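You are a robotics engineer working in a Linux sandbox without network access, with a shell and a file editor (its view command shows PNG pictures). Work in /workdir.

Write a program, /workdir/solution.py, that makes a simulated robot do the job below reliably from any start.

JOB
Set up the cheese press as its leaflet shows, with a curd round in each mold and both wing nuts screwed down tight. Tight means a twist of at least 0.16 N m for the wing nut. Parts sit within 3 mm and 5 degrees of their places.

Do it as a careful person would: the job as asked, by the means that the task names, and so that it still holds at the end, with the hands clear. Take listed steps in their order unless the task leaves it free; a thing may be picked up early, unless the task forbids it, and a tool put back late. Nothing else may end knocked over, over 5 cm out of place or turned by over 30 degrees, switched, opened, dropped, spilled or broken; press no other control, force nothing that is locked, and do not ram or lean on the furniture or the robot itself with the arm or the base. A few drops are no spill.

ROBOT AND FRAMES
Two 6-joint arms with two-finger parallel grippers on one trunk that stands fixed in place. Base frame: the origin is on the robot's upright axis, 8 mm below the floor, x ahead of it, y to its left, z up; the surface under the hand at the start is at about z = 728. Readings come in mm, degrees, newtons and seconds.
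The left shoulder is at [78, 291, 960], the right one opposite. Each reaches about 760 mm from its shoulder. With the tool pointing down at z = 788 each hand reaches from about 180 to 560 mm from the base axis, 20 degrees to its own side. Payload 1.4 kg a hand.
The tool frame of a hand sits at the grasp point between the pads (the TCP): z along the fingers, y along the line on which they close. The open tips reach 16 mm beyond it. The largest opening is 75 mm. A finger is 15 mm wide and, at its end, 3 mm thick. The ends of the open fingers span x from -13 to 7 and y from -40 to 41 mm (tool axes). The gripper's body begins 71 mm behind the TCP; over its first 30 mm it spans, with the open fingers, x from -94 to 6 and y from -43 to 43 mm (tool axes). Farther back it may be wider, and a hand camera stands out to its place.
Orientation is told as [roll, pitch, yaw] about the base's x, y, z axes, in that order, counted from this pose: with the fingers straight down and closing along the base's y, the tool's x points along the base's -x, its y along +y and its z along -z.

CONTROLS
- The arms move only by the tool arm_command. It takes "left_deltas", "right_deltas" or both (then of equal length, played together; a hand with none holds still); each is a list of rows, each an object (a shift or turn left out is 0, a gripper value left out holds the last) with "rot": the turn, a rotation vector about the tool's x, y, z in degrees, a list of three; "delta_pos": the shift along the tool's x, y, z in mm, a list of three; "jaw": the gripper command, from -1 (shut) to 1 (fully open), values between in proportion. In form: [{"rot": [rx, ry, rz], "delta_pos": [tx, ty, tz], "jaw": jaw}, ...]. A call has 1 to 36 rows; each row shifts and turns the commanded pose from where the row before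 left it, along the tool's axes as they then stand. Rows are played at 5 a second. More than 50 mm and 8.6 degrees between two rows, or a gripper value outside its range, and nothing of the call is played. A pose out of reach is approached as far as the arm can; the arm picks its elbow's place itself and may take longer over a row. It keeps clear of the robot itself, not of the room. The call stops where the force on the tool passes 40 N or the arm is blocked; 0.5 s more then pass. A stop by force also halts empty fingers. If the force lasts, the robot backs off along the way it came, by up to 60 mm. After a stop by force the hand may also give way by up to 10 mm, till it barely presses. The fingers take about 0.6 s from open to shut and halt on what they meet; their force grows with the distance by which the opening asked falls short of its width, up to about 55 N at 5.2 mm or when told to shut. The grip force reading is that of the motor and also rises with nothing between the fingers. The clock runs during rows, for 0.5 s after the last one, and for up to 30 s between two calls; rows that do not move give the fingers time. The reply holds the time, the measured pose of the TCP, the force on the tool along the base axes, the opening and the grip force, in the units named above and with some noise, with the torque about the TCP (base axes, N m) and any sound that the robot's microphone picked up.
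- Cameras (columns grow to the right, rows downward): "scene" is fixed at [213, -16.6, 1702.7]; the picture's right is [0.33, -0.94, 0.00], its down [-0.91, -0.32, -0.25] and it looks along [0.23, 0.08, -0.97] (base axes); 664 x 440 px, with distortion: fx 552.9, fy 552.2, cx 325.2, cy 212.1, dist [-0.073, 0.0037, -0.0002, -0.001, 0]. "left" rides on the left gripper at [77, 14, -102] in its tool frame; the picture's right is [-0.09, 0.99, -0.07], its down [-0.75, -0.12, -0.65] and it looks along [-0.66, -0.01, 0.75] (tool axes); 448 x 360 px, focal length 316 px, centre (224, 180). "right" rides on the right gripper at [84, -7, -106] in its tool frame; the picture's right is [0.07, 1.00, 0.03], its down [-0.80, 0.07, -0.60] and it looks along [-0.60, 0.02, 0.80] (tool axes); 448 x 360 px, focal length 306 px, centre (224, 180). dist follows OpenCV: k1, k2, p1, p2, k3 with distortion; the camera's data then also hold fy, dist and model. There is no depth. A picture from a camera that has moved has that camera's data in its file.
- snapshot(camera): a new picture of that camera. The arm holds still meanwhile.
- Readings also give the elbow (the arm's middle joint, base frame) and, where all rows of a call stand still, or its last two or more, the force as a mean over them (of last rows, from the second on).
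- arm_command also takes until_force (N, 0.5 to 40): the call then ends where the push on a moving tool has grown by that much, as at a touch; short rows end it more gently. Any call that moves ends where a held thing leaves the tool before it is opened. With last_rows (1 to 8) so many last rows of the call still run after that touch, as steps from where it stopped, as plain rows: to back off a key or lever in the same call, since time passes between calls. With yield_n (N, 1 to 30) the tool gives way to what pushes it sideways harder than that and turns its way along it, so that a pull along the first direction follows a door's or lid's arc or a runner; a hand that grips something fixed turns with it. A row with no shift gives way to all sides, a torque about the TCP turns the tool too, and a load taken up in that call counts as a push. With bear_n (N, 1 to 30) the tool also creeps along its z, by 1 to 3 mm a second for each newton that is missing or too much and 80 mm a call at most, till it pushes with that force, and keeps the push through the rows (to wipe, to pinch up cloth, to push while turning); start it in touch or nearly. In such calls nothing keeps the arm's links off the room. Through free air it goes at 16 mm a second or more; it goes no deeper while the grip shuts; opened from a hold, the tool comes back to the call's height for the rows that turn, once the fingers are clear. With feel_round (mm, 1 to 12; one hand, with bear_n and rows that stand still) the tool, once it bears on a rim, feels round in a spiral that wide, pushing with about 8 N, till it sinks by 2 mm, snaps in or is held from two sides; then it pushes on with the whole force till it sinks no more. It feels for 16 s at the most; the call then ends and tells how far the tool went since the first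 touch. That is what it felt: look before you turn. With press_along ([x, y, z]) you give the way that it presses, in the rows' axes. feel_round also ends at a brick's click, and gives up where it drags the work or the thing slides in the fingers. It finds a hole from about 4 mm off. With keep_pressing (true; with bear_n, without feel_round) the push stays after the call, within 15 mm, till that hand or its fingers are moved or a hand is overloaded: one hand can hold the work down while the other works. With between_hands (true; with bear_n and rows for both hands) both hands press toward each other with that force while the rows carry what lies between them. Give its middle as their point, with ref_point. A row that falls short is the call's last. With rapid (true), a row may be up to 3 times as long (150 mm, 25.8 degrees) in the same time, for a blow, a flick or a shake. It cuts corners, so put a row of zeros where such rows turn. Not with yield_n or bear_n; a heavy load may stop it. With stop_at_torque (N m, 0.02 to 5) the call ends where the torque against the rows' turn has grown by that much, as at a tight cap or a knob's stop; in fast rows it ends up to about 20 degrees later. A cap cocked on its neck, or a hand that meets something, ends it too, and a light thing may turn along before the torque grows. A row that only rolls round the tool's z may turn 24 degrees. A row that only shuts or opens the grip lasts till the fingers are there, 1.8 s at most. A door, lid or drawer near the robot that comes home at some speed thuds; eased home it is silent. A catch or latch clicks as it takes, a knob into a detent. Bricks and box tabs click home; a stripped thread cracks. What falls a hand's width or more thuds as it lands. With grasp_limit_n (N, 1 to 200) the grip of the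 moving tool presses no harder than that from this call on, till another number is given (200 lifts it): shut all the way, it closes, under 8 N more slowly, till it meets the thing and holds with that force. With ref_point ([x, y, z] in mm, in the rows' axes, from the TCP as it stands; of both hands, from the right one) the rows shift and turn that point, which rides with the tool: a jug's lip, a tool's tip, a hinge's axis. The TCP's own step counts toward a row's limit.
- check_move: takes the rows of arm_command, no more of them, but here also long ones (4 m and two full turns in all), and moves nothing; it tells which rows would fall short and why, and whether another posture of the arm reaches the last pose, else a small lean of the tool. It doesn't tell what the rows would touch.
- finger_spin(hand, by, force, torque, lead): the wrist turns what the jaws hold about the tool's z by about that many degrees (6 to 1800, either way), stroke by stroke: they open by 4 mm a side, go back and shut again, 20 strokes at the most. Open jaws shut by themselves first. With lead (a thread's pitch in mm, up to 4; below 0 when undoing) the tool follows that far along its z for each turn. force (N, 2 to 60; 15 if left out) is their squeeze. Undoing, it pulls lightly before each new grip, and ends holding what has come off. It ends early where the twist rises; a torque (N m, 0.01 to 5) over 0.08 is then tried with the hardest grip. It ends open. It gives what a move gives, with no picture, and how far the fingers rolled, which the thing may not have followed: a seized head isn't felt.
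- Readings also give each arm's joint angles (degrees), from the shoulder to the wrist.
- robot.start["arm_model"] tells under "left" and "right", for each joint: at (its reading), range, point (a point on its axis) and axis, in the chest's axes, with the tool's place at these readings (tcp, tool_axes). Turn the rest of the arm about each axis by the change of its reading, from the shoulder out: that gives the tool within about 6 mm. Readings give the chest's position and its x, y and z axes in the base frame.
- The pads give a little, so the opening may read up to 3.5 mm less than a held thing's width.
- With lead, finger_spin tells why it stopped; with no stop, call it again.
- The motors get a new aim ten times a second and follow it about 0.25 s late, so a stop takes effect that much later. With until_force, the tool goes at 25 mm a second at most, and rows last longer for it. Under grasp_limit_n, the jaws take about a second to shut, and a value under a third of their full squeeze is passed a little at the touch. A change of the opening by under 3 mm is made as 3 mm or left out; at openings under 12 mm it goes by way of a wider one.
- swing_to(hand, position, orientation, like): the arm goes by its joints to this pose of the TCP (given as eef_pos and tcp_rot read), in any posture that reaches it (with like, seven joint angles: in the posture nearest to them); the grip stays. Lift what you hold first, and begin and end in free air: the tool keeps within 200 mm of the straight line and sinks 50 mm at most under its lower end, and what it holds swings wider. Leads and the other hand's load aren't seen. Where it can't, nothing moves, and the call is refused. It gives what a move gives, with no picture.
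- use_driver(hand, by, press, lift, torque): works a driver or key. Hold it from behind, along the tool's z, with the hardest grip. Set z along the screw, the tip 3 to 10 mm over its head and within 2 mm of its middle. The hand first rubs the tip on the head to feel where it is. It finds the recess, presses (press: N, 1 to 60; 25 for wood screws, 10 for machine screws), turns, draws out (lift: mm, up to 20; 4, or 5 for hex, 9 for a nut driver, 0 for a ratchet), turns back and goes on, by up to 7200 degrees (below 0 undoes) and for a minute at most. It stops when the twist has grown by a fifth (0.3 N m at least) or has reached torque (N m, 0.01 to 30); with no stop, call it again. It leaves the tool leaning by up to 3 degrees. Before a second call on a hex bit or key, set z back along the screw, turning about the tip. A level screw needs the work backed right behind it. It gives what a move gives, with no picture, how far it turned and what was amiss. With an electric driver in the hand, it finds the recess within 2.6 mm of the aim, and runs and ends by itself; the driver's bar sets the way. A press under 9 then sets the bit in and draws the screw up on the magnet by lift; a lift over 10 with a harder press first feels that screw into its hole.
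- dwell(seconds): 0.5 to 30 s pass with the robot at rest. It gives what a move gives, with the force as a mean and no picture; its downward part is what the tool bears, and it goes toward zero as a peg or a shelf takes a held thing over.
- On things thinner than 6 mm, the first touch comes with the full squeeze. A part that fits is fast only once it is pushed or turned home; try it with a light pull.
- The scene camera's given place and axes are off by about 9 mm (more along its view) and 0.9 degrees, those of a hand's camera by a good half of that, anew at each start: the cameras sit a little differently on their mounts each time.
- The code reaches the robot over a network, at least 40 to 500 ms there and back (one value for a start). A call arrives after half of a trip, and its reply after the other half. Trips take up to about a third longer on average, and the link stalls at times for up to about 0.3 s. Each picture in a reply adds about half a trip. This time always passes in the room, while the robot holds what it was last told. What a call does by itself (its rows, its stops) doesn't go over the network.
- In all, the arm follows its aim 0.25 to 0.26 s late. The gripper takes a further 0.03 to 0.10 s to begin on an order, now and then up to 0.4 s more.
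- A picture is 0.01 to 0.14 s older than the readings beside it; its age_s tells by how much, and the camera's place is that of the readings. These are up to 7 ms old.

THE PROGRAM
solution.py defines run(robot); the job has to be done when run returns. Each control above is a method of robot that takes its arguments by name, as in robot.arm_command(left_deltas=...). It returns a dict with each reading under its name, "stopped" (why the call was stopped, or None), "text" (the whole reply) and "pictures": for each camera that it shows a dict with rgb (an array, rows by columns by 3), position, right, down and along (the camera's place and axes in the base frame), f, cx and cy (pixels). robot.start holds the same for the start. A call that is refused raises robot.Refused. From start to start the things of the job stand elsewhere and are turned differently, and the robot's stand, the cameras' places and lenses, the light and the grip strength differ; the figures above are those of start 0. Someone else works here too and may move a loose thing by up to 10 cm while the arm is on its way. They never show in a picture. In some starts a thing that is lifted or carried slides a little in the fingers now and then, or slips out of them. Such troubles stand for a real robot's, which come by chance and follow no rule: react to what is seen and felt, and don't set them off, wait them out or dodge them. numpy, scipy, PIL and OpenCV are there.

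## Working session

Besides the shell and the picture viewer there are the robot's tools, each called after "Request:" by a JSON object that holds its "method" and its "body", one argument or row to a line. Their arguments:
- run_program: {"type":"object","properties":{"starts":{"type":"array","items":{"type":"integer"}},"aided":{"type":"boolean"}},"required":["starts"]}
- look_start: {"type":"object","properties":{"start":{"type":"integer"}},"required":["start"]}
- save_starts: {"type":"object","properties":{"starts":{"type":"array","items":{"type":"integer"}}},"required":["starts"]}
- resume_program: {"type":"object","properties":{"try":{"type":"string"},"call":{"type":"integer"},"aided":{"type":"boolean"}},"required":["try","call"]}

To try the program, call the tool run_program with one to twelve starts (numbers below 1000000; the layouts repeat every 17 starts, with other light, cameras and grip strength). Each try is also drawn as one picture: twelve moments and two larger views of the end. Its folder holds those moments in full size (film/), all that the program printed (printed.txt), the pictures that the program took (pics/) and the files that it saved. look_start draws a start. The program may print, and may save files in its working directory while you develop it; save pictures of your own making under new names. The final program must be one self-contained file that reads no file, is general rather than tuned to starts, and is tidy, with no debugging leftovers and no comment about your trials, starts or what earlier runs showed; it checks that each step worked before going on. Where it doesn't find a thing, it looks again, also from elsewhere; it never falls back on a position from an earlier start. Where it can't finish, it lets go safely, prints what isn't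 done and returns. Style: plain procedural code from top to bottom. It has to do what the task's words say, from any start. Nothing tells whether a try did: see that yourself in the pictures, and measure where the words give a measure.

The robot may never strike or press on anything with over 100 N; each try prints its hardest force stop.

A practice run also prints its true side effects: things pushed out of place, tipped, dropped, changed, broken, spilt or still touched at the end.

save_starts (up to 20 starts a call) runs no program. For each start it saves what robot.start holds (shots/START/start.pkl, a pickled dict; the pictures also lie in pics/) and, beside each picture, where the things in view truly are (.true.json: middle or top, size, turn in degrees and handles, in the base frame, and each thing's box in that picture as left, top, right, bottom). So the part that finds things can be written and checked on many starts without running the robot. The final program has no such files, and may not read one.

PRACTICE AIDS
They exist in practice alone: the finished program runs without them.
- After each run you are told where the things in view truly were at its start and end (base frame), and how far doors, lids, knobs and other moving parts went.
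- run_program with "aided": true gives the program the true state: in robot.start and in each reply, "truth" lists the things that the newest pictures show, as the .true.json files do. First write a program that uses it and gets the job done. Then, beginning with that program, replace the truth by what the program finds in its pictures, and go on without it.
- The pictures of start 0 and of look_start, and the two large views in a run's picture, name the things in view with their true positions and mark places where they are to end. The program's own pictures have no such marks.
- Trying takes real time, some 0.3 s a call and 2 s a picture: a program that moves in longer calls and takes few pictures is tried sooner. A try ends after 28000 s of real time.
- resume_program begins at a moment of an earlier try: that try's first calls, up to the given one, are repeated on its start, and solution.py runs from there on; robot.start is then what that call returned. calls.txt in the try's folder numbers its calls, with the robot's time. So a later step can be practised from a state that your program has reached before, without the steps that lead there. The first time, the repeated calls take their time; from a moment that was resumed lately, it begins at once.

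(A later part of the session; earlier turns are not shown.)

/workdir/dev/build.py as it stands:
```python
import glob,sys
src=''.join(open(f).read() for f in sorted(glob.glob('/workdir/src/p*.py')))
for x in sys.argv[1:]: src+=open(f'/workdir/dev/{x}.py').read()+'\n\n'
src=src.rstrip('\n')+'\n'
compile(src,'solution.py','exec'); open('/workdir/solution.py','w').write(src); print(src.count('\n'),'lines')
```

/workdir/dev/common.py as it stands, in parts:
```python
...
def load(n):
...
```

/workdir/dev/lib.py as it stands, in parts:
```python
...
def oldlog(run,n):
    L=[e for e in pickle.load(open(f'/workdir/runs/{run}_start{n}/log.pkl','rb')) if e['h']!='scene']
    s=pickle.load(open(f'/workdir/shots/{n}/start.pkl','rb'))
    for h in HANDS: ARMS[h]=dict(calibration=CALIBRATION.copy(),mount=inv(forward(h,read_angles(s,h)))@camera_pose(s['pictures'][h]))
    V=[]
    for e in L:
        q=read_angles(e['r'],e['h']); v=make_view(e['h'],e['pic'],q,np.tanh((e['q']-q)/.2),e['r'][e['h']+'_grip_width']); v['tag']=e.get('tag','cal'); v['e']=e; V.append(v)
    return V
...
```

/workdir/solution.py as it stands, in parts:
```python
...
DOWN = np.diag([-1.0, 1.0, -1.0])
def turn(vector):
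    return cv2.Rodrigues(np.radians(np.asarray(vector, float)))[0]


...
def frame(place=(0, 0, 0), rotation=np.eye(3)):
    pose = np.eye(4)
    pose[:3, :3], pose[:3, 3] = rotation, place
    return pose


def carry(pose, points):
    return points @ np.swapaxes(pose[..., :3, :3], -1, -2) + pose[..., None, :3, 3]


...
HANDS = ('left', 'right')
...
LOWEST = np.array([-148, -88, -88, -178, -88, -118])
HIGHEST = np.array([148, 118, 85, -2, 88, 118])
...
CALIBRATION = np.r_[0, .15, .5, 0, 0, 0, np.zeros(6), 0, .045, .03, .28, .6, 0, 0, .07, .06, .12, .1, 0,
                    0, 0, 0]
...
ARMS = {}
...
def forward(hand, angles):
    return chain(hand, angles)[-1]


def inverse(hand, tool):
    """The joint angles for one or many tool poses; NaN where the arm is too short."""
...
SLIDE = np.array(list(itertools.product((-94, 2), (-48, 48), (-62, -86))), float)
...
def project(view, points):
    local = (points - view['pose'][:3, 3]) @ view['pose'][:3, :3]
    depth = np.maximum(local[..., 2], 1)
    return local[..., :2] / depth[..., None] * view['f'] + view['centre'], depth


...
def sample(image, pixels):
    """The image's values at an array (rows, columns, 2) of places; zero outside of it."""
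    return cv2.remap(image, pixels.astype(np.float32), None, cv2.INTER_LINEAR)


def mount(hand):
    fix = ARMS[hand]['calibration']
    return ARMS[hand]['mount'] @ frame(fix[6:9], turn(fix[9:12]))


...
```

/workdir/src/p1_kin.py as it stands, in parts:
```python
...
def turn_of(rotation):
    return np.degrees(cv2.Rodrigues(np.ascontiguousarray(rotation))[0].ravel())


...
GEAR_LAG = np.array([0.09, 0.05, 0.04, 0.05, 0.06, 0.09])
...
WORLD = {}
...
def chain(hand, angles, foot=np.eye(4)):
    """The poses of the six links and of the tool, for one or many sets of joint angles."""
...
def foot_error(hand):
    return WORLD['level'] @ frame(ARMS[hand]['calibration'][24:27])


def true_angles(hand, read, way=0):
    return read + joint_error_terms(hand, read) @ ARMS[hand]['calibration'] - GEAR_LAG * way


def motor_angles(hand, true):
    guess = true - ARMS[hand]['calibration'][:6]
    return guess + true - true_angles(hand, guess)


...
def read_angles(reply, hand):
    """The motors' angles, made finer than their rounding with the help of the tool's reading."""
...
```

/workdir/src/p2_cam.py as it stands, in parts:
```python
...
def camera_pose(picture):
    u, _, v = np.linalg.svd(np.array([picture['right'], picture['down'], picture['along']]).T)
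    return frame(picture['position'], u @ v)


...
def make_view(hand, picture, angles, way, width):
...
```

```bash
cd /workdir
cat > dev/t6.py <<'EOF'
from lib import *
V=oldlog('008',15); C=[v for v in V if v['tag']=='cal']
for v in C[:10]: print(v['e']['q'].round(), v['pose'][:3,3].round())
gx,gy=np.meshgrid(np.arange(760,130,-40),np.arange(420,-421,-40),indexing='ij'); G=np.dstack([gx,gy,gx*0+735.])
def cov(v,pose):
    px,d=project(dict(v,pose=pose),G); return sample(v['free'],px)*(d<650)
print(sum(cov(v,v['pose']) for v in C).astype(int))
for h in HANDS: ARMS[h]['calibration']=CALIBRATION.copy()
rng=np.random.default_rng(0); M=np.array([-1,1,1,1,-1,-1])
Q=[];K=[]
while len(Q)<1500:
    T=frame((rng.uniform(230,500),rng.uniform(-10,330),975),turn(Z*rng.uniform(-170,100))@turn([rng.uniform(-28,28),rng.uniform(-30,25),0])@DOWN)
    q=inverse('left',T).round()
    if not((q>LOWEST+3).all() and (q<HIGHEST-2).all() and q[2]>-45 and -62<q[0]<5): continue
    T=forward('left',q); P=carry(T,np.vstack([SLIDE,[[95,0,-100],[-44,0,-200]]]))
    if P[:,1].max()>410 or P[:,1].min()<-90 or P[:,2].min()<985 or P[:,0].min()<140 or P[:,0].max()>590: continue
    Q.append(q); K.append(cov(C[0],T@mount('left'))+cov(C[10],forward('right',q*M)@mount('right')))
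K=np.array(K);Q=np.array(Q)
S=list(range(10))
def cost(tot,qs): return np.exp(-tot/2.5).mean((-1,-2))
for it in range(60):
    i=it%10; o=S[:i]+S[i+1:]; near=np.exp(-(norm((Q[:,None]-Q[o])/[25,25,25,25,15,40],axis=2))**2/2).sum(1)
    S[i]=int((cost(K[o].sum(0)+K,0)+.01*near).argmin())
S.sort(key=lambda i:Q[i][5])
for i in S: print(Q[i],forward('left',Q[i])[:3,3].round())
print(K[S].sum(0).astype(int))
EOF
cd dev && python t6.py
```

```text
[ -4.   1.  13. -13.  -0.   4.] [ 200.  289. 1087.]
[ -6.  20.  -8. -12.  -0. -54.] [ 357.  378. 1077.]
[ -6.  -4.  24. -46.  -2. -93.] [ 394.  393. 1065.]
[-15.  12.   3. -29. -20. -89.] [ 444.  300. 1037.]
[-33.  36. -27.  -5. -25.   3.] [ 292.  122. 1066.]
[-32.  18.  -6. -13.  -0.  77.] [ 264.   22. 1070.]
[-31.   3.  12. -33.  18.  95.] [ 300.   32. 1049.]
[-39.  18.  -2.  -6.  -2.   9.] [ 204.  161. 1088.]
[-42.  -5.  23. -22.  26.  13.] [ 164.  216. 1055.]
[  3. -10.  28. -31. -29. -14.] [ 197.  306. 1031.]
[[ 2  6  4  2  3  4  3  5  5  6  5  4  4  5  3  5  6  4  3  5  3  1]
 [ 4  5  6  6  7  7  5  5  5  7  7  5  8  7  6  6  7  7  6  5  4  2]
 [ 3  4  8  7  9  9  7  8  7 10 10  9  8  7  8  6  8  8  7  5  4  3]
 [ 3  4  8  7 10  9  7  9  7 10 10 12 10  7  8  6  8  9  7  6  4  3]
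 [ 4  5  8  7 10  8  9 10 10 12 12 12 11 10 10  7 10  9  9  6  6  4]
 [ 4  7  7  8 10  8 11 12 13 14 15 14 15 11 13 10  9  9  8  6  6  3]
 [ 4  7  8  9  9  9 13 13 14 15 14 15 16 11 12 12 10 10  8  6  5  3]
 [ 2  5  8 10 11 12 12 13 15 17 15 15 16 14 12 12 11 11  9  7  4  1]
 [ 1  1  5 11 12 12 11 10 17 16 15 15 15 14 12 13 11 11  9  6  2  2]
 [ 2  2  4  9 11 13 13 12 14 17 16 16 15 13 12 12 11 11  8  6  4  3]
 [ 4  5  4  7 10 12 12 12 13 15 16 14 14 12 11 12 11  9  8  6  4  4]
 [ 6  6  7  8 10 10 10 10 11 12 13 12 12 12 11 12 11 11  9  5  5  4]
 [ 5  6  6  6  9 10 11 11 12 11  8  9 10 11 10 10 10  7  4  4  3  2]
 [ 1  2  3  4  4  8  8  9  7  6  7  8  7  8 11 11  8  6  5  2  1  1]
 [ 1  1  1  3  4  5  5  5  5  6  5  5  5  5  6  5  5  3  1  1  1  1]
 [ 1  1  1  2  2  3  3  3  3  5  5  5  5  5  3  2  1  1  1  1  1  1]]
[ -36.   21.   -3.  -46.   -2. -108.] [479.  40. 981.]
[-57.  15.   4. -42.  17. -57.] [351.   7. 978.]
[-43.   2.  21. -62.  -8. -50.] [366.  28. 977.]
[-34.  41. -40.  -8. -21. -27.] [393.  26. 976.]
[  2.  11.   5.  -8.  -9. -27.] [310. 302. 976.]
[-51.   3.  20.  -9.  26.   1.] [233. 201. 977.]
[-29.   9.  12. -14. -25.  20.] [233. 108. 977.]
[-52.  33. -28.  -7.  14.  50.] [308.  -5. 976.]
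[ -0. -34.  43. -30.  -8.  62.] [248. 238. 975.]
[-51.   3.  17. -51.  18.  66.] [319.   1. 977.]
[[ 3  4  4  5  6  5  5  6  6  5  5  6  6  6  7  5  5  5  6  5  6  5]
 [ 7  8  7  8  6  5  5  8  6  5  7  6  6  7  5  5  6  7  8  7  7  4]
 [ 9  8  8  8  8  8  6  7  6  6  8  8  6  7  6  6  7  8  8  8  8  3]
 [ 7 10  8  8  8  8  8  9  9  8  9  9  8  8  7  7  8  9  8  9  7  4]
 [ 8 10 10  9 10  8  9  8 11 10  9 10  9 10  8  8  9  9  8  8  7  3]
 [ 6  7  9 10 10  9 10 10 11 11 13 13 12 11  8 10  9  9  8  5  6  3]
 [ 5  7  8  7 10 10 12 12 12 12 14 14 13 11 11 10  9  8  7  6  6  4]
 [ 6  7  8  7  7 10 11 12 13 12 13 13 12 11 12 10  8  8  5  6  6  7]
 [ 6  7  6  7 10 10 11 11 12 12 12 12 11 11 12 10 10  9  7  6  7  7]
 [ 6  7  7  7 11 11 10 11 13 11 10  9 13 11 13 10 11  8  9  7  7  7]
 [ 6  7  8  9 10 10  9 10 12 12 11 11 11 11 10 11 10  8  8  8  7  6]
 [ 3  6  9  9  9 11  9  8 10 11  7  7  9  9  9 10  9  8  8  8  6  3]
 [ 5  5  6  9  9 10  9  7  8  7  7  6  8  9  9  8  9  8  8  8  5  5]
 [ 5  5  6  7  8  8  8  8  9  7  5  6  7  7  7  7  7  8  7  6  6  3]
 [ 5  6  6  6  6  6  7  8  8  6  6  7  5  6  5  7  5  6  7  6  5  3]
 [ 4  5  5  4  4  5  5  7  6  6  5  4  4  6  4  5  5  5  4  4  3  3]]
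```

```bash
cd /workdir && ls runs/008_start15/pics | head -5; ls runs/008_start15/pics | wc -l; head -5 runs/008_start15/calls.txt | cut -c1-200; python - <<'EOF'
import pickle,cv2,glob,numpy as np
L=pickle.load(open('/workdir/runs/008_start15/log.pkl','rb')); F=sorted(glob.glob('/workdir/runs/008_start15/pics/*.png'))
print(len(L),len(F),[np.array_equal(cv2.imread(f)[...,::-1],L[0]['pic']['rgb']) for f in F[:5]],{k:v for k,v in L[0]['pic'].items() if k!='rgb'})
print(L[0]['truth'][:2]); print(L[0]['r'].keys())
EOF
cat > src/p4_move.py <<'EOF'
# ---------------------------------------------------------------- moving an arm

FRICTION = np.array([0.25, 1.0, 0.55, 0.6, 0.55, 0.55])
OPENING = 75.0


def note(reply):
    for hand, arm in ARMS.items():
        arm.update(angles=read_angles(reply, hand), width=reply[hand + '_grip_width'],
                   force=np.array(reply[hand + '_contact_force']),
                   torque=np.array(reply[hand + '_wrist_torque']))
        arm['posture'] = true_angles(hand, arm['angles'], arm['way'])
        arm['tool'] = tool_at(hand, arm['posture'])
        if arm['held']:
            arm['held']['pose'] = arm['tool'] @ arm['hold']


def tool_at(hand, posture):
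    return chain(hand, posture, foot_error(hand))[-1]


def posture_for(hand, tool):
    return inverse(hand, inv(foot_error(hand)) @ tool)


def rows_through(hand, commands):
    poses = forward(hand, np.vstack([ARMS[hand]['command'], commands]))
    return [dict(delta_pos=step[:3, 3].round(4).tolist(), rot=turn_of(step[:3, :3]).round(4).tolist())
            for step in inv(poses[:-1]) @ poses[1:]]


def send(hand, commands, **options):
    """Plays motor commands, one a row. Gives the reason of a stop, or None."""
    arm = ARMS[hand]
    for first in range(0, len(commands), 36):
        rows = rows_through(hand, commands[first:first + 36])
        rows[0]['jaw'] = 2 * arm['opening'] / OPENING - 1
        reply = WORLD['robot'].arm_command(**{hand + '_deltas': rows}, **options)
        arm['command'] = commands[first + len(rows) - 1]
        note(reply)
        if reply['stopped']:
            arm['command'] = arm['angles']
            return reply['stopped']
        if 'out of reach' in reply['text']:
            restart_command(hand, reply)
            return 'out of reach'
    return None


def restart_command(hand, reply):
    """Makes the measured pose the commanded one, after a call that left the command unknown."""
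    ARMS[hand]['command'] = read_angles(reply, hand)
    try:
        note(WORLD['robot'].swing_to(hand=hand, position=reply[hand + '_eef_pos'],
                                     orientation=reply[hand + '_tcp_rot']))
    except WORLD['robot'].Refused:
        note(reply)


def subdivide(hand, postures, step):
    """The postures of a way, without its first, with no more than step mm between two."""
    fine = []
    for a, b in zip(postures, postures[1:]):
        tools = forward(hand, np.linspace(a, b, 9))
        moves = inv(tools[:-1]) @ tools[1:]
        most = 8 * max(max(norm(move[:3, 3]), 5.8 * norm(turn_of(move[:3, :3]))) for move in moves)
        fine += list(np.linspace(a, b, int(max(most, 4 * abs(b - a).max()) / step) + 2)[1:])
    return np.array(fine)


def follow(hand, postures, step=44, rest=2, free=True, **options):
    """Goes through true postures, leading each joint by what its friction holds it back.

    What a move in free air falls short by corrects the friction and sag expected from then on.
    """
    arm = ARMS[hand]
    commands, before = [arm['command']], arm['posture']
    for posture in subdivide(hand, [arm['posture'], *postures], step):
        arm['way'] = np.clip(arm['way'] + (posture - before) / 0.15, -1, 1)
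        before, aim = posture, motor_angles(hand, posture) + GEAR_LAG * arm['way']
        commands.append(np.clip(aim + arm['friction'] * arm['way'] + arm['sag'], LOWEST - 1, HIGHEST + 1))
    moved = abs(aim - arm['angles']) > 0.8
    commands = subdivide(hand, commands, 48)
    stopped = send(hand, np.vstack([commands] + [commands[-1]] * rest), **options)
    if free and rest and not stopped:
        short = np.clip(aim - arm['angles'], -3, 3) * moved
        arm['sag'] = arm['sag'] + short - 0.8 * np.clip(short, -0.3, 0.3)
        arm['friction'] = np.maximum(arm['friction'] + 0.15 * np.clip(short, -0.4, 0.4) * arm['way'], 0)
    return stopped


def set_jaws(hand, opening, force=200):
    ARMS[hand]['opening'] = min(opening, OPENING)
    send(hand, np.tile(ARMS[hand]['command'], (3, 1)), grasp_limit_n=force)


def look(hand):
    arm = ARMS[hand]
    picture = WORLD['robot'].snapshot(camera=hand)['pictures'][hand]
    return make_view(hand, picture, arm['angles'], arm['way'], arm['width'])


def begin(robot):
    WORLD.update(robot=robot, level=np.eye(4), scale=1.0, things=[])
    for hand in HANDS:
        angles = read_angles(robot.start, hand)
        ARMS[hand] = dict(calibration=CALIBRATION, command=angles, way=np.zeros(6), friction=FRICTION,
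                          sag=np.zeros(6), opening=OPENING, held=None,
                          mount=inv(forward(hand, angles)) @ camera_pose(robot.start['pictures'][hand]))
    note(robot.start)


MIRROR = {'left': np.ones(6), 'right': np.array([-1, 1, 1, 1, -1, -1])}
HOME = np.array([0, -15, 22, -12, 0, 0])
SURVEY = np.array([[-4, 1, 13, -13, 0, 4], [-6, 20, -8, -12, 0, -54], [-6, -4, 24, -46, -2, -93],
                   [-15, 12, 3, -29, -20, -89], [-36, 21, -3, -46, -2, -108], [-34, 41, -40, -8, -21, -27],
                   [-32, 18, -6, -13, 0, 77], [-31, 3, 12, -33, 18, 95], [-52, 33, -28, -7, 14, 50],
                   [-39, 18, -2, -6, -2, 9], [-42, -5, 23, -22, 26, 13], [-4, -10, 26, -25, -29, 10]])


def survey():
    """Overlapping pictures of the whole work place from both hands, high above all things."""
    views = []
    for hand in HANDS:
        follow(hand, [HOME * MIRROR[hand]])
    for hand in HANDS:
        for posture in SURVEY * MIRROR[hand]:
            follow(hand, [posture], rest=3)
            views.append(look(hand))
        follow(hand, [HOME * MIRROR[hand]])
    return views


EOF
cat > dev/rec.py <<'EOF'
import pickle as _pk, time as _time, traceback as _tb
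np.set_printoptions(precision=2,suppress=True,linewidth=200)
class Rec:
    def __init__(s,r):
        s.r=r; s.start=r.start; s.Refused=r.Refused; s.log=[]; s.clock=0; s.truth=r.start.get('truth'); s.wait=0
    def __getattr__(s,name):
        def call(**k):
            t=_time.time()
            try: out=getattr(s.r,name)(**k)
            except s.r.Refused as e:
                s.log.append((name,k,str(e))); print('REFUSED',name,e); raise
            s.wait+=_time.time()-t
            o=dict(out); o['pictures']={c:{a:b for a,b in p.items() if a!='rgb'} for c,p in out.get('pictures',{}).items()}
            s.log.append((name,k,o)); s.clock=out.get('clock',s.clock); s.last=out; s.truth=out.get('truth') or s.truth
            extra=[l for l in out['text'].split('\n') if not l.startswith(('left_','right_','chest','clock','truth'))]
            extra=' | '.join(extra)
            if name not in('snapshot','check_move') and (out['stopped'] or any(w in extra for w in ('reach','leant','sound','heard','felt','feel','roll'))): print('   [%d %.0fs]'%(len(s.log),s.clock),name,extra[:400])
            return out
        return call
_run=run
def run(robot):
    R=Rec(robot); t=_time.time()
    try: _run(R)
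    except Exception: _tb.print_exc(file=__import__('sys').stdout)
    finally:
        _pk.dump((robot.start,R.log),open('rec.pkl','wb')); print('real %.0f s, robot %.0f s'%(_time.time()-t,R.wait))
EOF
cat > dev/x2.py <<'EOF'
def run(robot):
    begin(robot); V=survey(); print([ARMS[h]['friction'] for h in HANDS])
EOF
python dev/build.py x2 rec
```

```text
000_left.json
000_left.png
000_right.json
000_right.png
000_scene.json
98
1 2.1 s arm_command
2 4.5 s arm_command
3 6.0 s arm_command
4 6.1 s snapshot
5 8.8 s arm_command
46 49 [False, False, False, True, False] {'position': array([ 200.7,  288. , 1089.2]), 'right': array([ 4.660e-02,  9.989e-01, -9.000e-04]), 'down': array([ 0.7557, -0.0346,  0.654 ]), 'along': array([ 0.6532, -0.0312, -0.7565]), 'f': 306.9, 'cx': 224.0, 'cy': 180.0, 'age_s': 0.044}
[{'name': 'press base', 'centre': [519.0, -16.0, 821.0], 'size': [206.0, 97.0, 168.0], 'yaw': -104.0, 'tilt': 0, 'foot_top_z': [737.0, 905.0]}, {'name': 'drip pan', 'centre': [402.0, 10.0, 748.0], 'size': [183.0, 73.0, 21.0], 'yaw': 71.0, 'tilt': 0, 'foot_top_z': [737.0, 758.0]}]
dict_keys(['stopped', 'text', 'clock', 'left_eef_pos', 'left_tcp_rot', 'left_contact_force', 'left_mean force', 'left_wrist_torque', 'left_grip_width', 'left_finger_force', 'left_joint angles', 'left_elbow', 'right_eef_pos', 'right_tcp_rot', 'right_contact_force', 'right_mean force', 'right_wrist_torque', 'right_grip_width', 'right_finger_force', 'right_joint angles', 'right_elbow', "left joints allow a turn about the tool's z of", 'chest position', 'chest axes', 'truth', 'pictures'])
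775 lines
```

Request:
{"method": "run_program", "body": {
  "starts": [102,103,104,105,106,107,108,109,110,111,112,113],
  "aided": true
}}

```text
start 102: the program ran to its end; ended at 78 s after 52 calls; force stops 0; side effects: none; picture: runs/010_start102/film.png
truly, at the start (base frame, mm): press base middle [468.0, -3.0, 829.0], turned -97.0 degrees; drip pan middle [350.0, 17.0, 752.0], turned 83.0 degrees; pressure bar middle [234.0, -2.0, 750.0], turned -97.0 degrees; curd round middle [386.0, 215.0, 760.0], turned 84.0 degrees; cheese mold middle [575.0, 203.0, 764.0], turned -162.0 degrees; wooden follower middle [567.0, 111.0, 756.0], turned -108.0 degrees; blue spring middle [455.0, 128.0, 754.0], turned 167.0 degrees; thick washer middle [311.0, 205.0, 746.0], turned -27.0 degrees; curd round middle [452.0, -211.0, 760.0], turned -65.0 degrees; cheese mold middle [562.0, -147.0, 766.0], turned -108.0 degrees; wooden follower middle [346.0, -187.0, 762.0], turned -1.0 degrees; blue spring middle [264.0, -142.0, 754.0], turned -14.0 degrees; thick washer middle [285.0, -180.0, 746.0], turned -134.0 degrees; wing nut middle [245.0, 138.0, 750.0], turned -119.0 degrees; wing nut middle [289.0, -242.0, 752.0], turned 33.0 degrees; blue work board middle [376.0, 9.0, 735.0], turned -90.0 degrees
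truly, at the end (base frame, mm): press base middle [468.0, -3.0, 829.0], turned -97.0 degrees; drip pan middle [350.0, 17.0, 752.0], turned 83.0 degrees; pressure bar middle [234.0, -2.0, 750.0], turned -97.0 degrees; curd round middle [386.0, 215.0, 760.0], turned 84.0 degrees; cheese mold middle [575.0, 203.0, 764.0], turned -162.0 degrees; wooden follower middle [567.0, 111.0, 756.0], turned -108.0 degrees; blue spring middle [455.0, 128.0, 754.0], turned 167.0 degrees; thick washer middle [311.0, 205.0, 746.0], turned -27.0 degrees; curd round middle [452.0, -211.0, 760.0], turned -65.0 degrees; cheese mold middle [562.0, -147.0, 766.0], turned -108.0 degrees; wooden follower middle [346.0, -187.0, 762.0], turned -1.0 degrees; blue spring middle [264.0, -142.0, 754.0], turned -14.0 degrees; thick washer middle [285.0, -180.0, 746.0], turned -134.0 degrees; wing nut middle [245.0, 138.0, 750.0], turned -119.0 degrees; wing nut middle [289.0, -242.0, 752.0], turned 33.0 degrees; napkin middle [280.0, -374.0, 748.0], its own corners [[359.0, -297.0, 773.0], [201.0, -307.0, 742.0], [210.0, -439.0, 733.0], [365.0, -410.0, 739.0]], 24% lying open
[array([0.25, 0.89, 0.73, 0.44, 0.8 , 0.53]), array([0.24, 0.89, 0.68, 0.54, 0.7 , 0.5 ])]
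real 67 s, robot 67 s

start 103: the program ran to its end; ended at 97 s after 52 calls; force stops 0; side effects: none; picture: runs/010_start103/film.png
truly, at the start (base frame, mm): press base middle [633.0, 58.0, 814.0], turned 93.0 degrees; drip pan middle [421.0, 92.0, 737.0], turned 119.0 degrees; pressure bar middle [313.0, 103.0, 722.0], turned 82.0 degrees; curd round middle [489.0, 288.0, 745.0], turned 19.0 degrees; cheese mold middle [659.0, 312.0, 756.0], turned -86.0 degrees; wooden follower middle [443.0, 237.0, 747.0], turned 173.0 degrees; blue spring middle [540.0, 211.0, 739.0], turned -131.0 degrees; thick washer middle [355.0, 293.0, 731.0], turned -126.0 degrees; curd round middle [476.0, -37.0, 745.0], turned 34.0 degrees; cheese mold middle [700.0, -142.0, 750.0], turned 134.0 degrees; wooden follower middle [595.0, -185.0, 747.0], turned 151.0 degrees; blue spring middle [380.0, -75.0, 739.0], turned -93.0 degrees; thick washer middle [393.0, -144.0, 731.0], turned 29.0 degrees; wing nut middle [587.0, 229.0, 735.0], turned -176.0 degrees; wing nut middle [433.0, -166.0, 737.0], turned 98.0 degrees; napkin middle [436.0, -304.0, 733.0], its own corners [[512.0, -229.0, 719.0], [353.0, -249.0, 718.0], [363.0, -342.0, 718.0], [517.0, -365.0, 719.0]], 23% lying open
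truly, at the end (base frame, mm): press base middle [633.0, 58.0, 814.0], turned 93.0 degrees; drip pan middle [421.0, 92.0, 737.0], turned 119.0 degrees; pressure bar middle [313.0, 103.0, 722.0], turned 82.0 degrees; curd round middle [489.0, 288.0, 745.0], turned 19.0 degrees; cheese mold middle [659.0, 312.0, 756.0], turned -86.0 degrees; wooden follower middle [443.0, 237.0, 747.0], turned 173.0 degrees; blue spring middle [540.0, 211.0, 739.0], turned -131.0 degrees; thick washer middle [355.0, 293.0, 731.0], turned -126.0 degrees; curd round middle [476.0, -37.0, 745.0], turned 34.0 degrees; cheese mold middle [700.0, -142.0, 750.0], turned 134.0 degrees; wooden follower middle [595.0, -185.0, 747.0], turned 151.0 degrees; blue spring middle [380.0, -75.0, 739.0], turned -93.0 degrees; thick washer middle [393.0, -144.0, 731.0], turned 29.0 degrees; wing nut middle [587.0, 229.0, 735.0], turned -176.0 degrees; wing nut middle [433.0, -166.0, 737.0], turned 98.0 degrees; napkin middle [436.0, -304.0, 733.0], its own corners [[512.0, -229.0, 719.0], [353.0, -249.0, 718.0], [363.0, -342.0, 718.0], [517.0, -365.0, 719.0]], 23% lying open
[array([0.22, 0.86, 0.81, 0.64, 0.67, 0.56]), array([0.25, 1.07, 0.73, 0.56, 0.64, 0.65])]
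real 74 s, robot 74 s

start 104: the program ran to its end; ended at 88 s after 52 calls; force stops 0; side effects: none; picture: runs/010_start104/film.png
truly, at the start (base frame, mm): press base middle [624.0, 31.0, 818.0], turned -101.0 degrees; drip pan middle [474.0, 53.0, 743.0], turned 63.0 degrees; pressure bar middle [335.0, 87.0, 741.0], turned 90.0 degrees; curd round middle [476.0, 211.0, 751.0], turned 88.0 degrees; cheese mold middle [715.0, 268.0, 755.0], turned -83.0 degrees; wooden follower middle [562.0, 274.0, 753.0], turned 20.0 degrees; blue spring middle [649.0, 155.0, 745.0], turned 147.0 degrees; thick washer middle [464.0, 284.0, 737.0], turned 26.0 degrees; curd round middle [517.0, -168.0, 751.0], turned -72.0 degrees; cheese mold middle [640.0, -132.0, 761.0], turned -76.0 degrees; wooden follower middle [465.0, -137.0, 753.0], turned 100.0 degrees; blue spring middle [413.0, -80.0, 745.0], turned -16.0 degrees; thick washer middle [346.0, -76.0, 737.0], turned -166.0 degrees; wing nut middle [435.0, 155.0, 741.0], turned -22.0 degrees; wing nut middle [345.0, -159.0, 741.0], turned 132.0 degrees; pepper shaker middle [281.0, -450.0, 750.0], turned -151.0 degrees
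truly, at the end (base frame, mm): press base middle [624.0, 31.0, 818.0], turned -101.0 degrees; drip pan middle [474.0, 53.0, 743.0], turned 63.0 degrees; pressure bar middle [335.0, 87.0, 741.0], turned 90.0 degrees; curd round middle [476.0, 211.0, 751.0], turned 88.0 degrees; cheese mold middle [715.0, 268.0, 755.0], turned -83.0 degrees; wooden follower middle [562.0, 274.0, 753.0], turned 20.0 degrees; blue spring middle [649.0, 155.0, 745.0], turned 147.0 degrees; thick washer middle [464.0, 284.0, 737.0], turned 26.0 degrees; curd round middle [517.0, -168.0, 751.0], turned -72.0 degrees; cheese mold middle [640.0, -132.0, 761.0], turned -76.0 degrees; wooden follower middle [465.0, -137.0, 753.0], turned 100.0 degrees; blue spring middle [413.0, -80.0, 745.0], turned -16.0 degrees; thick washer middle [346.0, -76.0, 737.0], turned -166.0 degrees; wing nut middle [435.0, 155.0, 741.0], turned -22.0 degrees; wing nut middle [345.0, -159.0, 741.0], turned 132.0 degrees; pepper shaker middle [281.0, -450.0, 750.0], turned -151.0 degrees
[array([0.2 , 0.9 , 0.82, 0.53, 0.72, 0.48]), array([0.17, 0.88, 0.83, 0.63, 0.78, 0.43])]
real 71 s, robot 71 s

start 105: the program ran to its end; ended at 82 s after 52 calls; force stops 0; side effects: none; picture: runs/010_start105/film.png
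truly, at the start (base frame, mm): press base middle [504.0, 45.0, 818.0], turned -68.0 degrees; drip pan middle [330.0, 30.0, 744.0], turned 92.0 degrees; pressure bar middle [256.0, 52.0, 742.0], turned 93.0 degrees; curd round middle [277.0, 253.0, 752.0], turned 2.0 degrees; cheese mold middle [554.0, 217.0, 756.0], turned -12.0 degrees; wooden follower middle [300.0, -128.0, 754.0], turned 52.0 degrees; blue spring middle [181.0, -24.0, 730.0], turned -83.0 degrees; curd round middle [399.0, 189.0, 752.0], turned 73.0 degrees; cheese mold middle [524.0, -192.0, 762.0], turned -99.0 degrees; wooden follower middle [184.0, -112.0, 747.0], turned 87.0 degrees; blue spring middle [262.0, -102.0, 746.0], turned -92.0 degrees; thick washer middle [267.0, -171.0, 738.0], turned -131.0 degrees; wing nut middle [543.0, 284.0, 730.0], turned -102.0 degrees; wing nut middle [302.0, -180.0, 742.0], turned 94.0 degrees; blue work board middle [367.0, 48.0, 728.0], turned -88.0 degrees; napkin middle [294.0, -336.0, 743.0], its own corners [[360.0, -265.0, 727.0], [203.0, -277.0, 738.0], [253.0, -408.0, 727.0], [383.0, -416.0, 730.0]], 26% lying open
truly, at the end (base frame, mm): press base middle [504.0, 45.0, 818.0], turned -68.0 degrees; drip pan middle [330.0, 30.0, 744.0], turned 92.0 degrees; pressure bar middle [256.0, 52.0, 742.0], turned 93.0 degrees; curd round middle [277.0, 253.0, 752.0], turned 2.0 degrees; cheese mold middle [554.0, 217.0, 756.0], turned -12.0 degrees; wooden follower middle [300.0, -128.0, 754.0], turned 52.0 degrees; blue spring middle [181.0, -24.0, 730.0], turned -83.0 degrees; curd round middle [399.0, 189.0, 752.0], turned 73.0 degrees; cheese mold middle [524.0, -192.0, 762.0], turned -99.0 degrees; wooden follower middle [184.0, -112.0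, 747.0], turned 87.0 degrees; blue spring middle [262.0, -102.0, 746.0], turned -92.0 degrees; thick washer middle [267.0, -171.0, 738.0], turned -131.0 degrees; wing nut middle [543.0, 284.0, 730.0], turned -102.0 degrees; wing nut middle [302.0, -180.0, 742.0], turned 94.0 degrees; napkin middle [294.0, -336.0, 743.0], its own corners [[360.0, -265.0, 727.0], [203.0, -277.0, 738.0], [253.0, -408.0, 727.0], [383.0, -416.0, 730.0]], 26% lying open; bread basket middle [293.0, -338.0, 739.0], turned -88.0 degrees
[array([0.41, 0.92, 0.78, 0.47, 0.69, 0.61]), array([0.28, 0.88, 0.68, 0.55, 0.77, 0.67])]
real 70 s, robot 70 s

start 106: the program ran to its end; ended at 100 s after 52 calls; force stops 0; side effects: none; picture: runs/010_start106/film.png
truly, at the start (base frame, mm): press base middle [554.0, 124.0, 811.0], turned -95.0 degrees; drip pan middle [399.0, 113.0, 737.0], turned -35.0 degrees; pressure bar middle [295.0, 91.0, 735.0], turned 102.0 degrees; curd round middle [438.0, 349.0, 745.0], turned -106.0 degrees; cheese mold middle [597.0, 301.0, 755.0], turned 9.0 degrees; wooden follower middle [263.0, 240.0, 747.0], turned -21.0 degrees; blue spring middle [348.0, 65.0, 739.0], turned 175.0 degrees; curd round middle [413.0, -62.0, 745.0], turned 150.0 degrees; cheese mold middle [662.0, -83.0, 752.0], turned 38.0 degrees; wooden follower middle [652.0, 69.0, 742.0], turned 130.0 degrees; blue spring middle [336.0, -31.0, 739.0], turned 13.0 degrees; thick washer middle [350.0, -89.0, 731.0], turned 15.0 degrees; wing nut middle [555.0, 330.0, 735.0], turned 63.0 degrees; wing nut middle [333.0, -143.0, 737.0], turned 47.0 degrees; blue work board middle [453.0, 100.0, 721.0], turned -86.0 degrees; napkin middle [391.0, -292.0, 736.0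], its own corners [[476.0, -221.0, 720.0], [313.0, -230.0, 720.0], [346.0, -326.0, 733.0], [487.0, -357.0, 720.0]], 24% lying open
truly, at the end (base frame, mm): press base middle [554.0, 124.0, 811.0], turned -95.0 degrees; drip pan middle [399.0, 113.0, 737.0], turned -35.0 degrees; pressure bar middle [295.0, 91.0, 735.0], turned 102.0 degrees; curd round middle [438.0, 349.0, 745.0], turned -106.0 degrees; cheese mold middle [597.0, 301.0, 755.0], turned 9.0 degrees; wooden follower middle [263.0, 240.0, 747.0], turned -21.0 degrees; blue spring middle [348.0, 65.0, 739.0], turned 175.0 degrees; thick washer middle [274.0, 304.0, 731.0], turned 143.0 degrees; curd round middle [413.0, -62.0, 745.0], turned 150.0 degrees; cheese mold middle [662.0, -83.0, 752.0], turned 38.0 degrees; wooden follower middle [652.0, 69.0, 742.0], turned 130.0 degrees; blue spring middle [336.0, -31.0, 739.0], turned 13.0 degrees; thick washer middle [350.0, -89.0, 731.0], turned 15.0 degrees; wing nut middle [555.0, 330.0, 735.0], turned 63.0 degrees; wing nut middle [333.0, -143.0, 737.0], turned 47.0 degrees; pepper shaker middle [320.0, -430.0, 746.0], turned 147.0 degrees
[array([0.3 , 0.82, 0.65, 0.63, 0.64, 0.63]), array([0.33, 0.82, 0.67, 0.71, 0.63, 0.65])]
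real 80 s, robot 79 s

start 107: the program ran to its end; ended at 76 s after 52 calls; force stops 0; side effects: none; picture: runs/010_start107/film.png
truly, at the start (base frame, mm): press base middle [629.0, 26.0, 824.0], turned -171.0 degrees; drip pan middle [435.0, -60.0, 751.0], turned -92.0 degrees; pressure bar middle [383.0, -29.0, 749.0], turned 88.0 degrees; curd round middle [497.0, 137.0, 758.0], turned -93.0 degrees; cheese mold middle [613.0, -85.0, 769.0], turned -87.0 degrees; wooden follower middle [484.0, 220.0, 760.0], turned -36.0 degrees; blue spring middle [354.0, 210.0, 753.0], turned -28.0 degrees; thick washer middle [420.0, 165.0, 745.0], turned -162.0 degrees; curd round middle [561.0, -248.0, 758.0], turned 158.0 degrees; cheese mold middle [640.0, -241.0, 769.0], turned -2.0 degrees; wooden follower middle [536.0, -121.0, 760.0], turned -75.0 degrees; blue spring middle [379.0, -152.0, 753.0], turned 149.0 degrees; thick washer middle [394.0, -204.0, 745.0], turned -40.0 degrees; wing nut middle [301.0, 183.0, 736.0], turned -26.0 degrees; wing nut middle [423.0, -240.0, 750.0], turned 118.0 degrees; folded red t-shirt middle [414.0, 380.0, 759.0], turned -87.0 degrees
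truly, at the end (base frame, mm): press base middle [629.0, 26.0, 824.0], turned -171.0 degrees; drip pan middle [435.0, -60.0, 751.0], turned -92.0 degrees; pressure bar middle [383.0, -29.0, 749.0], turned 88.0 degrees; curd round middle [497.0, 137.0, 758.0], turned -93.0 degrees; cheese mold middle [613.0, -85.0, 769.0], turned -87.0 degrees; wooden follower middle [484.0, 220.0, 760.0], turned -36.0 degrees; blue spring middle [354.0, 210.0, 753.0], turned -28.0 degrees; thick washer middle [420.0, 165.0, 745.0], turned -162.0 degrees; curd round middle [561.0, -248.0, 758.0], turned 158.0 degrees; cheese mold middle [640.0, -241.0, 769.0], turned -2.0 degrees; wooden follower middle [536.0, -121.0, 760.0], turned -75.0 degrees; blue spring middle [379.0, -152.0, 753.0], turned 149.0 degrees; thick washer middle [394.0, -204.0, 745.0], turned -40.0 degrees; wing nut middle [301.0, 183.0, 736.0], turned -26.0 degrees; wing nut middle [423.0, -240.0, 750.0], turned 118.0 degrees; folded red t-shirt middle [414.0, 380.0, 759.0], turned -87.0 degrees
[array([0.34, 0.89, 0.78, 0.48, 0.66, 0.5 ]), array([0.07, 0.92, 0.87, 0.67, 0.74, 0.46])]
real 63 s, robot 63 s

start 108: the program ran to its end; ended at 78 s after 52 calls; force stops 0; side effects: none; picture: runs/010_start108/film.png
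truly, at the start (base frame, mm): press base middle [570.0, -97.0, 819.0], turned -176.0 degrees; drip pan middle [364.0, -27.0, 744.0], turned 79.0 degrees; pressure bar middle [242.0, -35.0, 742.0], turned -85.0 degrees; curd round middle [620.0, 33.0, 743.0], turned -90.0 degrees; cheese mold middle [511.0, 101.0, 762.0], turned 1.0 degrees; wooden follower middle [221.0, 142.0, 747.0], turned -85.0 degrees; blue spring middle [410.0, 87.0, 746.0], turned 112.0 degrees; thick washer middle [368.0, 191.0, 737.0], turned -75.0 degrees; curd round middle [211.0, -182.0, 745.0], turned 84.0 degrees; cheese mold middle [515.0, -237.0, 762.0], turned 138.0 degrees; wooden follower middle [378.0, -229.0, 754.0], turned 109.0 degrees; blue spring middle [307.0, -166.0, 746.0], turned 0.0 degrees; thick washer middle [316.0, -231.0, 737.0], turned 56.0 degrees; wing nut middle [445.0, 20.0, 741.0], turned -94.0 degrees; wing nut middle [305.0, -284.0, 743.0], turned -107.0 degrees; blue work board middle [404.0, -38.0, 727.0], turned -93.0 degrees
truly, at the end (base frame, mm): press base middle [570.0, -97.0, 819.0], turned -176.0 degrees; drip pan middle [364.0, -27.0, 744.0], turned 79.0 degrees; pressure bar middle [242.0, -35.0, 742.0], turned -85.0 degrees; curd round middle [620.0, 33.0, 743.0], turned -90.0 degrees; cheese mold middle [511.0, 101.0, 762.0], turned 1.0 degrees; wooden follower middle [221.0, 142.0, 747.0], turned -85.0 degrees; blue spring middle [410.0, 87.0, 746.0], turned 112.0 degrees; thick washer middle [368.0, 191.0, 737.0], turned -75.0 degrees; curd round middle [211.0, -182.0, 745.0], turned 84.0 degrees; cheese mold middle [515.0, -237.0, 762.0], turned 138.0 degrees; wooden follower middle [378.0, -229.0, 754.0], turned 109.0 degrees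; blue spring middle [307.0, -166.0, 746.0], turned 0.0 degrees; thick washer middle [316.0, -231.0, 737.0], turned 56.0 degrees; wing nut middle [445.0, 20.0, 741.0], turned -94.0 degrees; wing nut middle [305.0, -284.0, 743.0], turned -107.0 degrees; folded red t-shirt middle [356.0, 367.0, 751.0], turned -91.0 degrees
[array([0.25, 0.91, 0.83, 0.57, 0.7 , 0.61]), array([0.3 , 0.88, 0.73, 0.53, 0.8 , 0.53])]
real 66 s, robot 66 s

start 109: the program ran to its end; ended at 76 s after 52 calls; force stops 0; side effects: none; picture: runs/010_start109/film.png
truly, at the start (base frame, mm): press base middle [603.0, -11.0, 829.0], turned -80.0 degrees; drip pan middle [438.0, 14.0, 752.0], turned -87.0 degrees; pressure bar middle [363.0, -8.0, 750.0], turned 92.0 degrees; curd round middle [722.0, 63.0, 752.0], turned -82.0 degrees; cheese mold middle [523.0, 133.0, 770.0], turned 24.0 degrees; wooden follower middle [533.0, 246.0, 762.0], turned -1.0 degrees; blue spring middle [449.0, 129.0, 754.0], turned -60.0 degrees; thick washer middle [467.0, 238.0, 745.0], turned -139.0 degrees; curd round middle [556.0, -232.0, 760.0], turned -165.0 degrees; cheese mold middle [659.0, -230.0, 770.0], turned -165.0 degrees; wooden follower middle [417.0, -187.0, 762.0], turned -54.0 degrees; blue spring middle [368.0, -178.0, 754.0], turned -41.0 degrees; thick washer middle [374.0, -222.0, 745.0], turned 87.0 degrees; wing nut middle [375.0, 211.0, 749.0], turned 124.0 degrees; wing nut middle [396.0, -274.0, 751.0], turned 137.0 degrees; folded red t-shirt middle [416.0, 396.0, 760.0], turned -87.0 degrees
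truly, at the end (base frame, mm): press base middle [603.0, -11.0, 829.0], turned -80.0 degrees; drip pan middle [438.0, 14.0, 752.0], turned -87.0 degrees; pressure bar middle [363.0, -8.0, 750.0], turned 92.0 degrees; curd round middle [722.0, 63.0, 752.0], turned -82.0 degrees; cheese mold middle [523.0, 133.0, 770.0], turned 24.0 degrees; wooden follower middle [533.0, 246.0, 762.0], turned -1.0 degrees; blue spring middle [449.0, 129.0, 754.0], turned -60.0 degrees; thick washer middle [467.0, 238.0, 745.0], turned -139.0 degrees; curd round middle [556.0, -232.0, 760.0], turned -165.0 degrees; cheese mold middle [659.0, -230.0, 770.0], turned -165.0 degrees; wooden follower middle [417.0, -187.0, 762.0], turned -54.0 degrees; blue spring middle [368.0, -178.0, 754.0], turned -41.0 degrees; thick washer middle [374.0, -222.0, 745.0], turned 87.0 degrees; wing nut middle [375.0, 211.0, 749.0], turned 124.0 degrees; wing nut middle [396.0, -274.0, 751.0], turned 137.0 degrees; folded red t-shirt middle [416.0, 396.0, 760.0], turned -87.0 degrees
[array([0.23, 0.86, 0.83, 0.61, 0.81, 0.51]), array([0.18, 0.88, 0.61, 0.67, 0.76, 0.54])]
real 65 s, robot 64 s

start 110: the program ran to its end; ended at 85 s after 52 calls; force stops 0; side effects: none; picture: runs/010_start110/film.png
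truly, at the start (base frame, mm): press base middle [536.0, -27.0, 820.0], turned -107.0 degrees; drip pan middle [396.0, -33.0, 743.0], turned -98.0 degrees; pressure bar middle [297.0, -18.0, 741.0], turned 90.0 degrees; curd round middle [485.0, -245.0, 751.0], turned 45.0 degrees; cheese mold middle [559.0, 173.0, 762.0], turned -12.0 degrees; wooden follower middle [384.0, 110.0, 753.0], turned 99.0 degrees; blue spring middle [424.0, 259.0, 745.0], turned 107.0 degrees; thick washer middle [235.0, 257.0, 726.0], turned 74.0 degrees; curd round middle [363.0, -261.0, 751.0], turned 90.0 degrees; cheese mold middle [599.0, -220.0, 756.0], turned -147.0 degrees; wooden follower middle [378.0, 203.0, 753.0], turned -111.0 degrees; blue spring middle [307.0, -174.0, 745.0], turned 148.0 degrees; thick washer middle [297.0, -206.0, 737.0], turned -135.0 degrees; wing nut middle [304.0, 111.0, 741.0], turned -97.0 degrees; wing nut middle [306.0, -262.0, 743.0], turned -124.0 degrees; blue work board middle [414.0, -10.0, 727.0], turned -92.0 degrees
truly, at the end (base frame, mm): press base middle [536.0, -27.0, 820.0], turned -107.0 degrees; drip pan middle [396.0, -33.0, 743.0], turned -98.0 degrees; pressure bar middle [297.0, -18.0, 741.0], turned 90.0 degrees; curd round middle [485.0, -245.0, 751.0], turned 45.0 degrees; cheese mold middle [559.0, 173.0, 762.0], turned -12.0 degrees; wooden follower middle [384.0, 110.0, 753.0], turned 99.0 degrees; blue spring middle [424.0, 259.0, 745.0], turned 107.0 degrees; thick washer middle [235.0, 257.0, 726.0], turned 74.0 degrees; curd round middle [363.0, -261.0, 751.0], turned 90.0 degrees; cheese mold middle [599.0, -220.0, 756.0], turned -147.0 degrees; wooden follower middle [378.0, 203.0, 753.0], turned -111.0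 degrees; blue spring middle [307.0, -174.0, 745.0], turned 148.0 degrees; thick washer middle [297.0, -206.0, 737.0], turned -135.0 degrees; wing nut middle [304.0, 111.0, 741.0], turned -97.0 degrees; wing nut middle [306.0, -262.0, 743.0], turned -124.0 degrees; napkin middle [309.0, -391.0, 740.0], its own corners [[379.0, -314.0, 744.0], [229.0, -307.0, 726.0], [259.0, -445.0, 726.0], [397.0, -456.0, 741.0]], 25% lying open
[array([0.23, 1.  , 0.74, 0.61, 0.68, 0.7 ]), array([0.23, 0.99, 0.73, 0.39, 0.82, 0.59])]
real 72 s, robot 72 s

start 111: the program ran to its end; ended at 84 s after 52 calls; force stops 0; side effects: none; picture: runs/010_start111/film.png
truly, at the start (base frame, mm): press base middle [648.0, -155.0, 812.0], turned 9.0 degrees; drip pan middle [453.0, -111.0, 735.0], turned 86.0 degrees; pressure bar middle [361.0, -85.0, 733.0], turned 74.0 degrees; curd round middle [560.0, -325.0, 743.0], turned -79.0 degrees; cheese mold middle [614.0, 108.0, 754.0], turned -143.0 degrees; wooden follower middle [321.0, 148.0, 740.0], turned -86.0 degrees; blue spring middle [503.0, 101.0, 737.0], turned -110.0 degrees; thick washer middle [402.0, 79.0, 729.0], turned 26.0 degrees; curd round middle [405.0, 146.0, 743.0], turned 33.0 degrees; cheese mold middle [649.0, -337.0, 754.0], turned 101.0 degrees; wooden follower middle [420.0, -236.0, 745.0], turned -38.0 degrees; blue spring middle [338.0, -256.0, 737.0], turned 98.0 degrees; thick washer middle [375.0, -295.0, 729.0], turned 71.0 degrees; wing nut middle [675.0, 16.0, 733.0], turned -76.0 degrees; wing nut middle [371.0, -327.0, 733.0], turned 3.0 degrees; folded red t-shirt middle [458.0, 297.0, 744.0], turned -92.0 degrees
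truly, at the end (base frame, mm): press base middle [648.0, -155.0, 812.0], turned 9.0 degrees; drip pan middle [453.0, -111.0, 735.0], turned 86.0 degrees; pressure bar middle [361.0, -85.0, 733.0], turned 74.0 degrees; curd round middle [560.0, -325.0, 743.0], turned -79.0 degrees; cheese mold middle [614.0, 108.0, 754.0], turned -143.0 degrees; wooden follower middle [321.0, 148.0, 740.0], turned -86.0 degrees; blue spring middle [503.0, 101.0, 737.0], turned -110.0 degrees; thick washer middle [402.0, 79.0, 729.0], turned 26.0 degrees; curd round middle [405.0, 146.0, 743.0], turned 33.0 degrees; cheese mold middle [649.0, -337.0, 754.0], turned 101.0 degrees; wooden follower middle [420.0, -236.0, 745.0], turned -38.0 degrees; blue spring middle [338.0, -256.0, 737.0], turned 98.0 degrees; thick washer middle [375.0, -295.0, 729.0], turned 71.0 degrees; wing nut middle [675.0, 16.0, 733.0], turned -76.0 degrees; wing nut middle [371.0, -327.0, 733.0], turned 3.0 degrees; door lever middle [20.0, 523.0, 1013.0], turned to -0.0 degrees (shut 0.0, open 40.0)
truly, parts that move: door lever turns from 0 (shut) to 40 (open) degrees: -0 at the start, -0 to -0 on the way, -0 at the end
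[array([0.23, 0.93, 0.9 , 0.69, 0.73, 0.48]), array([0.28, 0.94, 0.78, 0.54, 0.81, 0.5 ])]
real 67 s, robot 67 s

start 112: the program ran to its end; ended at 82 s after 52 calls; force stops 0; side effects: none; picture: runs/010_start112/film.png
truly, at the start (base frame, mm): press base middle [653.0, -53.0, 820.0], turned -125.0 degrees; drip pan middle [470.0, -94.0, 743.0], turned 81.0 degrees; pressure bar middle [376.0, -90.0, 741.0], turned 91.0 degrees; curd round middle [578.0, -363.0, 751.0], turned 49.0 degrees; cheese mold middle [658.0, 112.0, 762.0], turned 34.0 degrees; wooden follower middle [573.0, 136.0, 753.0], turned 157.0 degrees; blue spring middle [539.0, -182.0, 745.0], turned 125.0 degrees; thick washer middle [451.0, 76.0, 737.0], turned 102.0 degrees; curd round middle [322.0, -162.0, 738.0], turned 102.0 degrees; cheese mold middle [663.0, -267.0, 762.0], turned 156.0 degrees; wooden follower middle [520.0, 171.0, 753.0], turned -145.0 degrees; blue spring middle [369.0, -225.0, 745.0], turned 140.0 degrees; thick washer middle [374.0, -269.0, 737.0], turned 95.0 degrees; wing nut middle [455.0, 146.0, 741.0], turned -134.0 degrees; wing nut middle [363.0, -342.0, 741.0], turned 160.0 degrees; folded red t-shirt middle [452.0, 323.0, 751.0], turned -90.0 degrees
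truly, at the end (base frame, mm): press base middle [653.0, -53.0, 820.0], turned -125.0 degrees; drip pan middle [470.0, -94.0, 743.0], turned 81.0 degrees; pressure bar middle [376.0, -90.0, 741.0], turned 91.0 degrees; curd round middle [578.0, -363.0, 751.0], turned 49.0 degrees; cheese mold middle [658.0, 112.0, 762.0], turned 34.0 degrees; wooden follower middle [573.0, 136.0, 753.0], turned 157.0 degrees; blue spring middle [539.0, -182.0, 745.0], turned 125.0 degrees; thick washer middle [451.0, 76.0, 737.0], turned 102.0 degrees; curd round middle [322.0, -162.0, 738.0], turned 102.0 degrees; cheese mold middle [663.0, -267.0, 762.0], turned 156.0 degrees; wooden follower middle [520.0, 171.0, 753.0], turned -145.0 degrees; blue spring middle [369.0, -225.0, 745.0], turned 140.0 degrees; thick washer middle [374.0, -269.0, 737.0], turned 95.0 degrees; wing nut middle [455.0, 146.0, 741.0], turned -134.0 degrees; wing nut middle [363.0, -342.0, 741.0], turned 160.0 degrees; door lever middle [4.0, 529.0, 1020.0], turned to -0.0 degrees (shut 0.0, open 40.0)
truly, parts that move: door lever turns from 0 (shut) to 40 (open) degrees: -0 at the start, -0 to -0 on the way, -0 at the end
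[array([0.23, 1.07, 0.7 , 0.61, 0.65, 0.56]), array([0.23, 0.84, 0.74, 0.53, 0.67, 0.56])]
real 68 s, robot 67 s

start 113: the program ran to its end; ended at 90 s after 52 calls; force stops 0; side effects: none; picture: runs/010_start113/film.png
truly, at the start (base frame, mm): press base middle [654.0, -19.0, 818.0], turned -153.0 degrees; drip pan middle [489.0, 8.0, 741.0], turned 74.0 degrees; pressure bar middle [391.0, 12.0, 739.0], turned 75.0 degrees; curd round middle [551.0, 168.0, 749.0], turned 111.0 degrees; cheese mold middle [698.0, 205.0, 760.0], turned -16.0 degrees; wooden follower middle [450.0, 196.0, 751.0], turned 78.0 degrees; blue spring middle [335.0, -87.0, 732.0], turned 135.0 degrees; thick washer middle [374.0, 149.0, 735.0], turned -8.0 degrees; curd round middle [458.0, -170.0, 749.0], turned -131.0 degrees; cheese mold middle [604.0, -276.0, 760.0], turned 107.0 degrees; wooden follower middle [514.0, -197.0, 751.0], turned 33.0 degrees; blue spring middle [408.0, -171.0, 743.0], turned 75.0 degrees; thick washer middle [369.0, -192.0, 735.0], turned 162.0 degrees; wing nut middle [583.0, 249.0, 738.0], turned -73.0 degrees; wing nut middle [372.0, -244.0, 740.0], turned -148.0 degrees; napkin middle [398.0, -381.0, 739.0], its own corners [[483.0, -315.0, 723.0], [324.0, -314.0, 723.0], [353.0, -423.0, 734.0], [475.0, -414.0, 729.0]], 22% lying open
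truly, at the end (base frame, mm): press base middle [654.0, -19.0, 818.0], turned -153.0 degrees; drip pan middle [489.0, 8.0, 741.0], turned 74.0 degrees; pressure bar middle [391.0, 12.0, 739.0], turned 75.0 degrees; curd round middle [551.0, 168.0, 749.0], turned 111.0 degrees; cheese mold middle [698.0, 205.0, 760.0], turned -16.0 degrees; wooden follower middle [450.0, 196.0, 751.0], turned 78.0 degrees; blue spring middle [335.0, -87.0, 732.0], turned 135.0 degrees; thick washer middle [374.0, 149.0, 735.0], turned -8.0 degrees; curd round middle [458.0, -170.0, 749.0], turned -131.0 degrees; cheese mold middle [604.0, -276.0, 760.0], turned 107.0 degrees; wooden follower middle [514.0, -197.0, 751.0], turned 33.0 degrees; blue spring middle [408.0, -171.0, 743.0], turned 75.0 degrees; thick washer middle [369.0, -192.0, 735.0], turned 162.0 degrees; wing nut middle [583.0, 249.0, 738.0], turned -73.0 degrees; wing nut middle [372.0, -244.0, 740.0], turned -148.0 degrees; napkin middle [398.0, -381.0, 739.0], its own corners [[483.0, -315.0, 723.0], [324.0, -314.0, 723.0], [353.0, -423.0, 734.0], [475.0, -414.0, 729.0]], 22% lying open
[array([0.29, 0.91, 0.74, 0.41, 0.77, 0.68]), array([0.3 , 0.88, 0.73, 0.57, 0.67, 0.69])]
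real 70 s, robot 70 s
```

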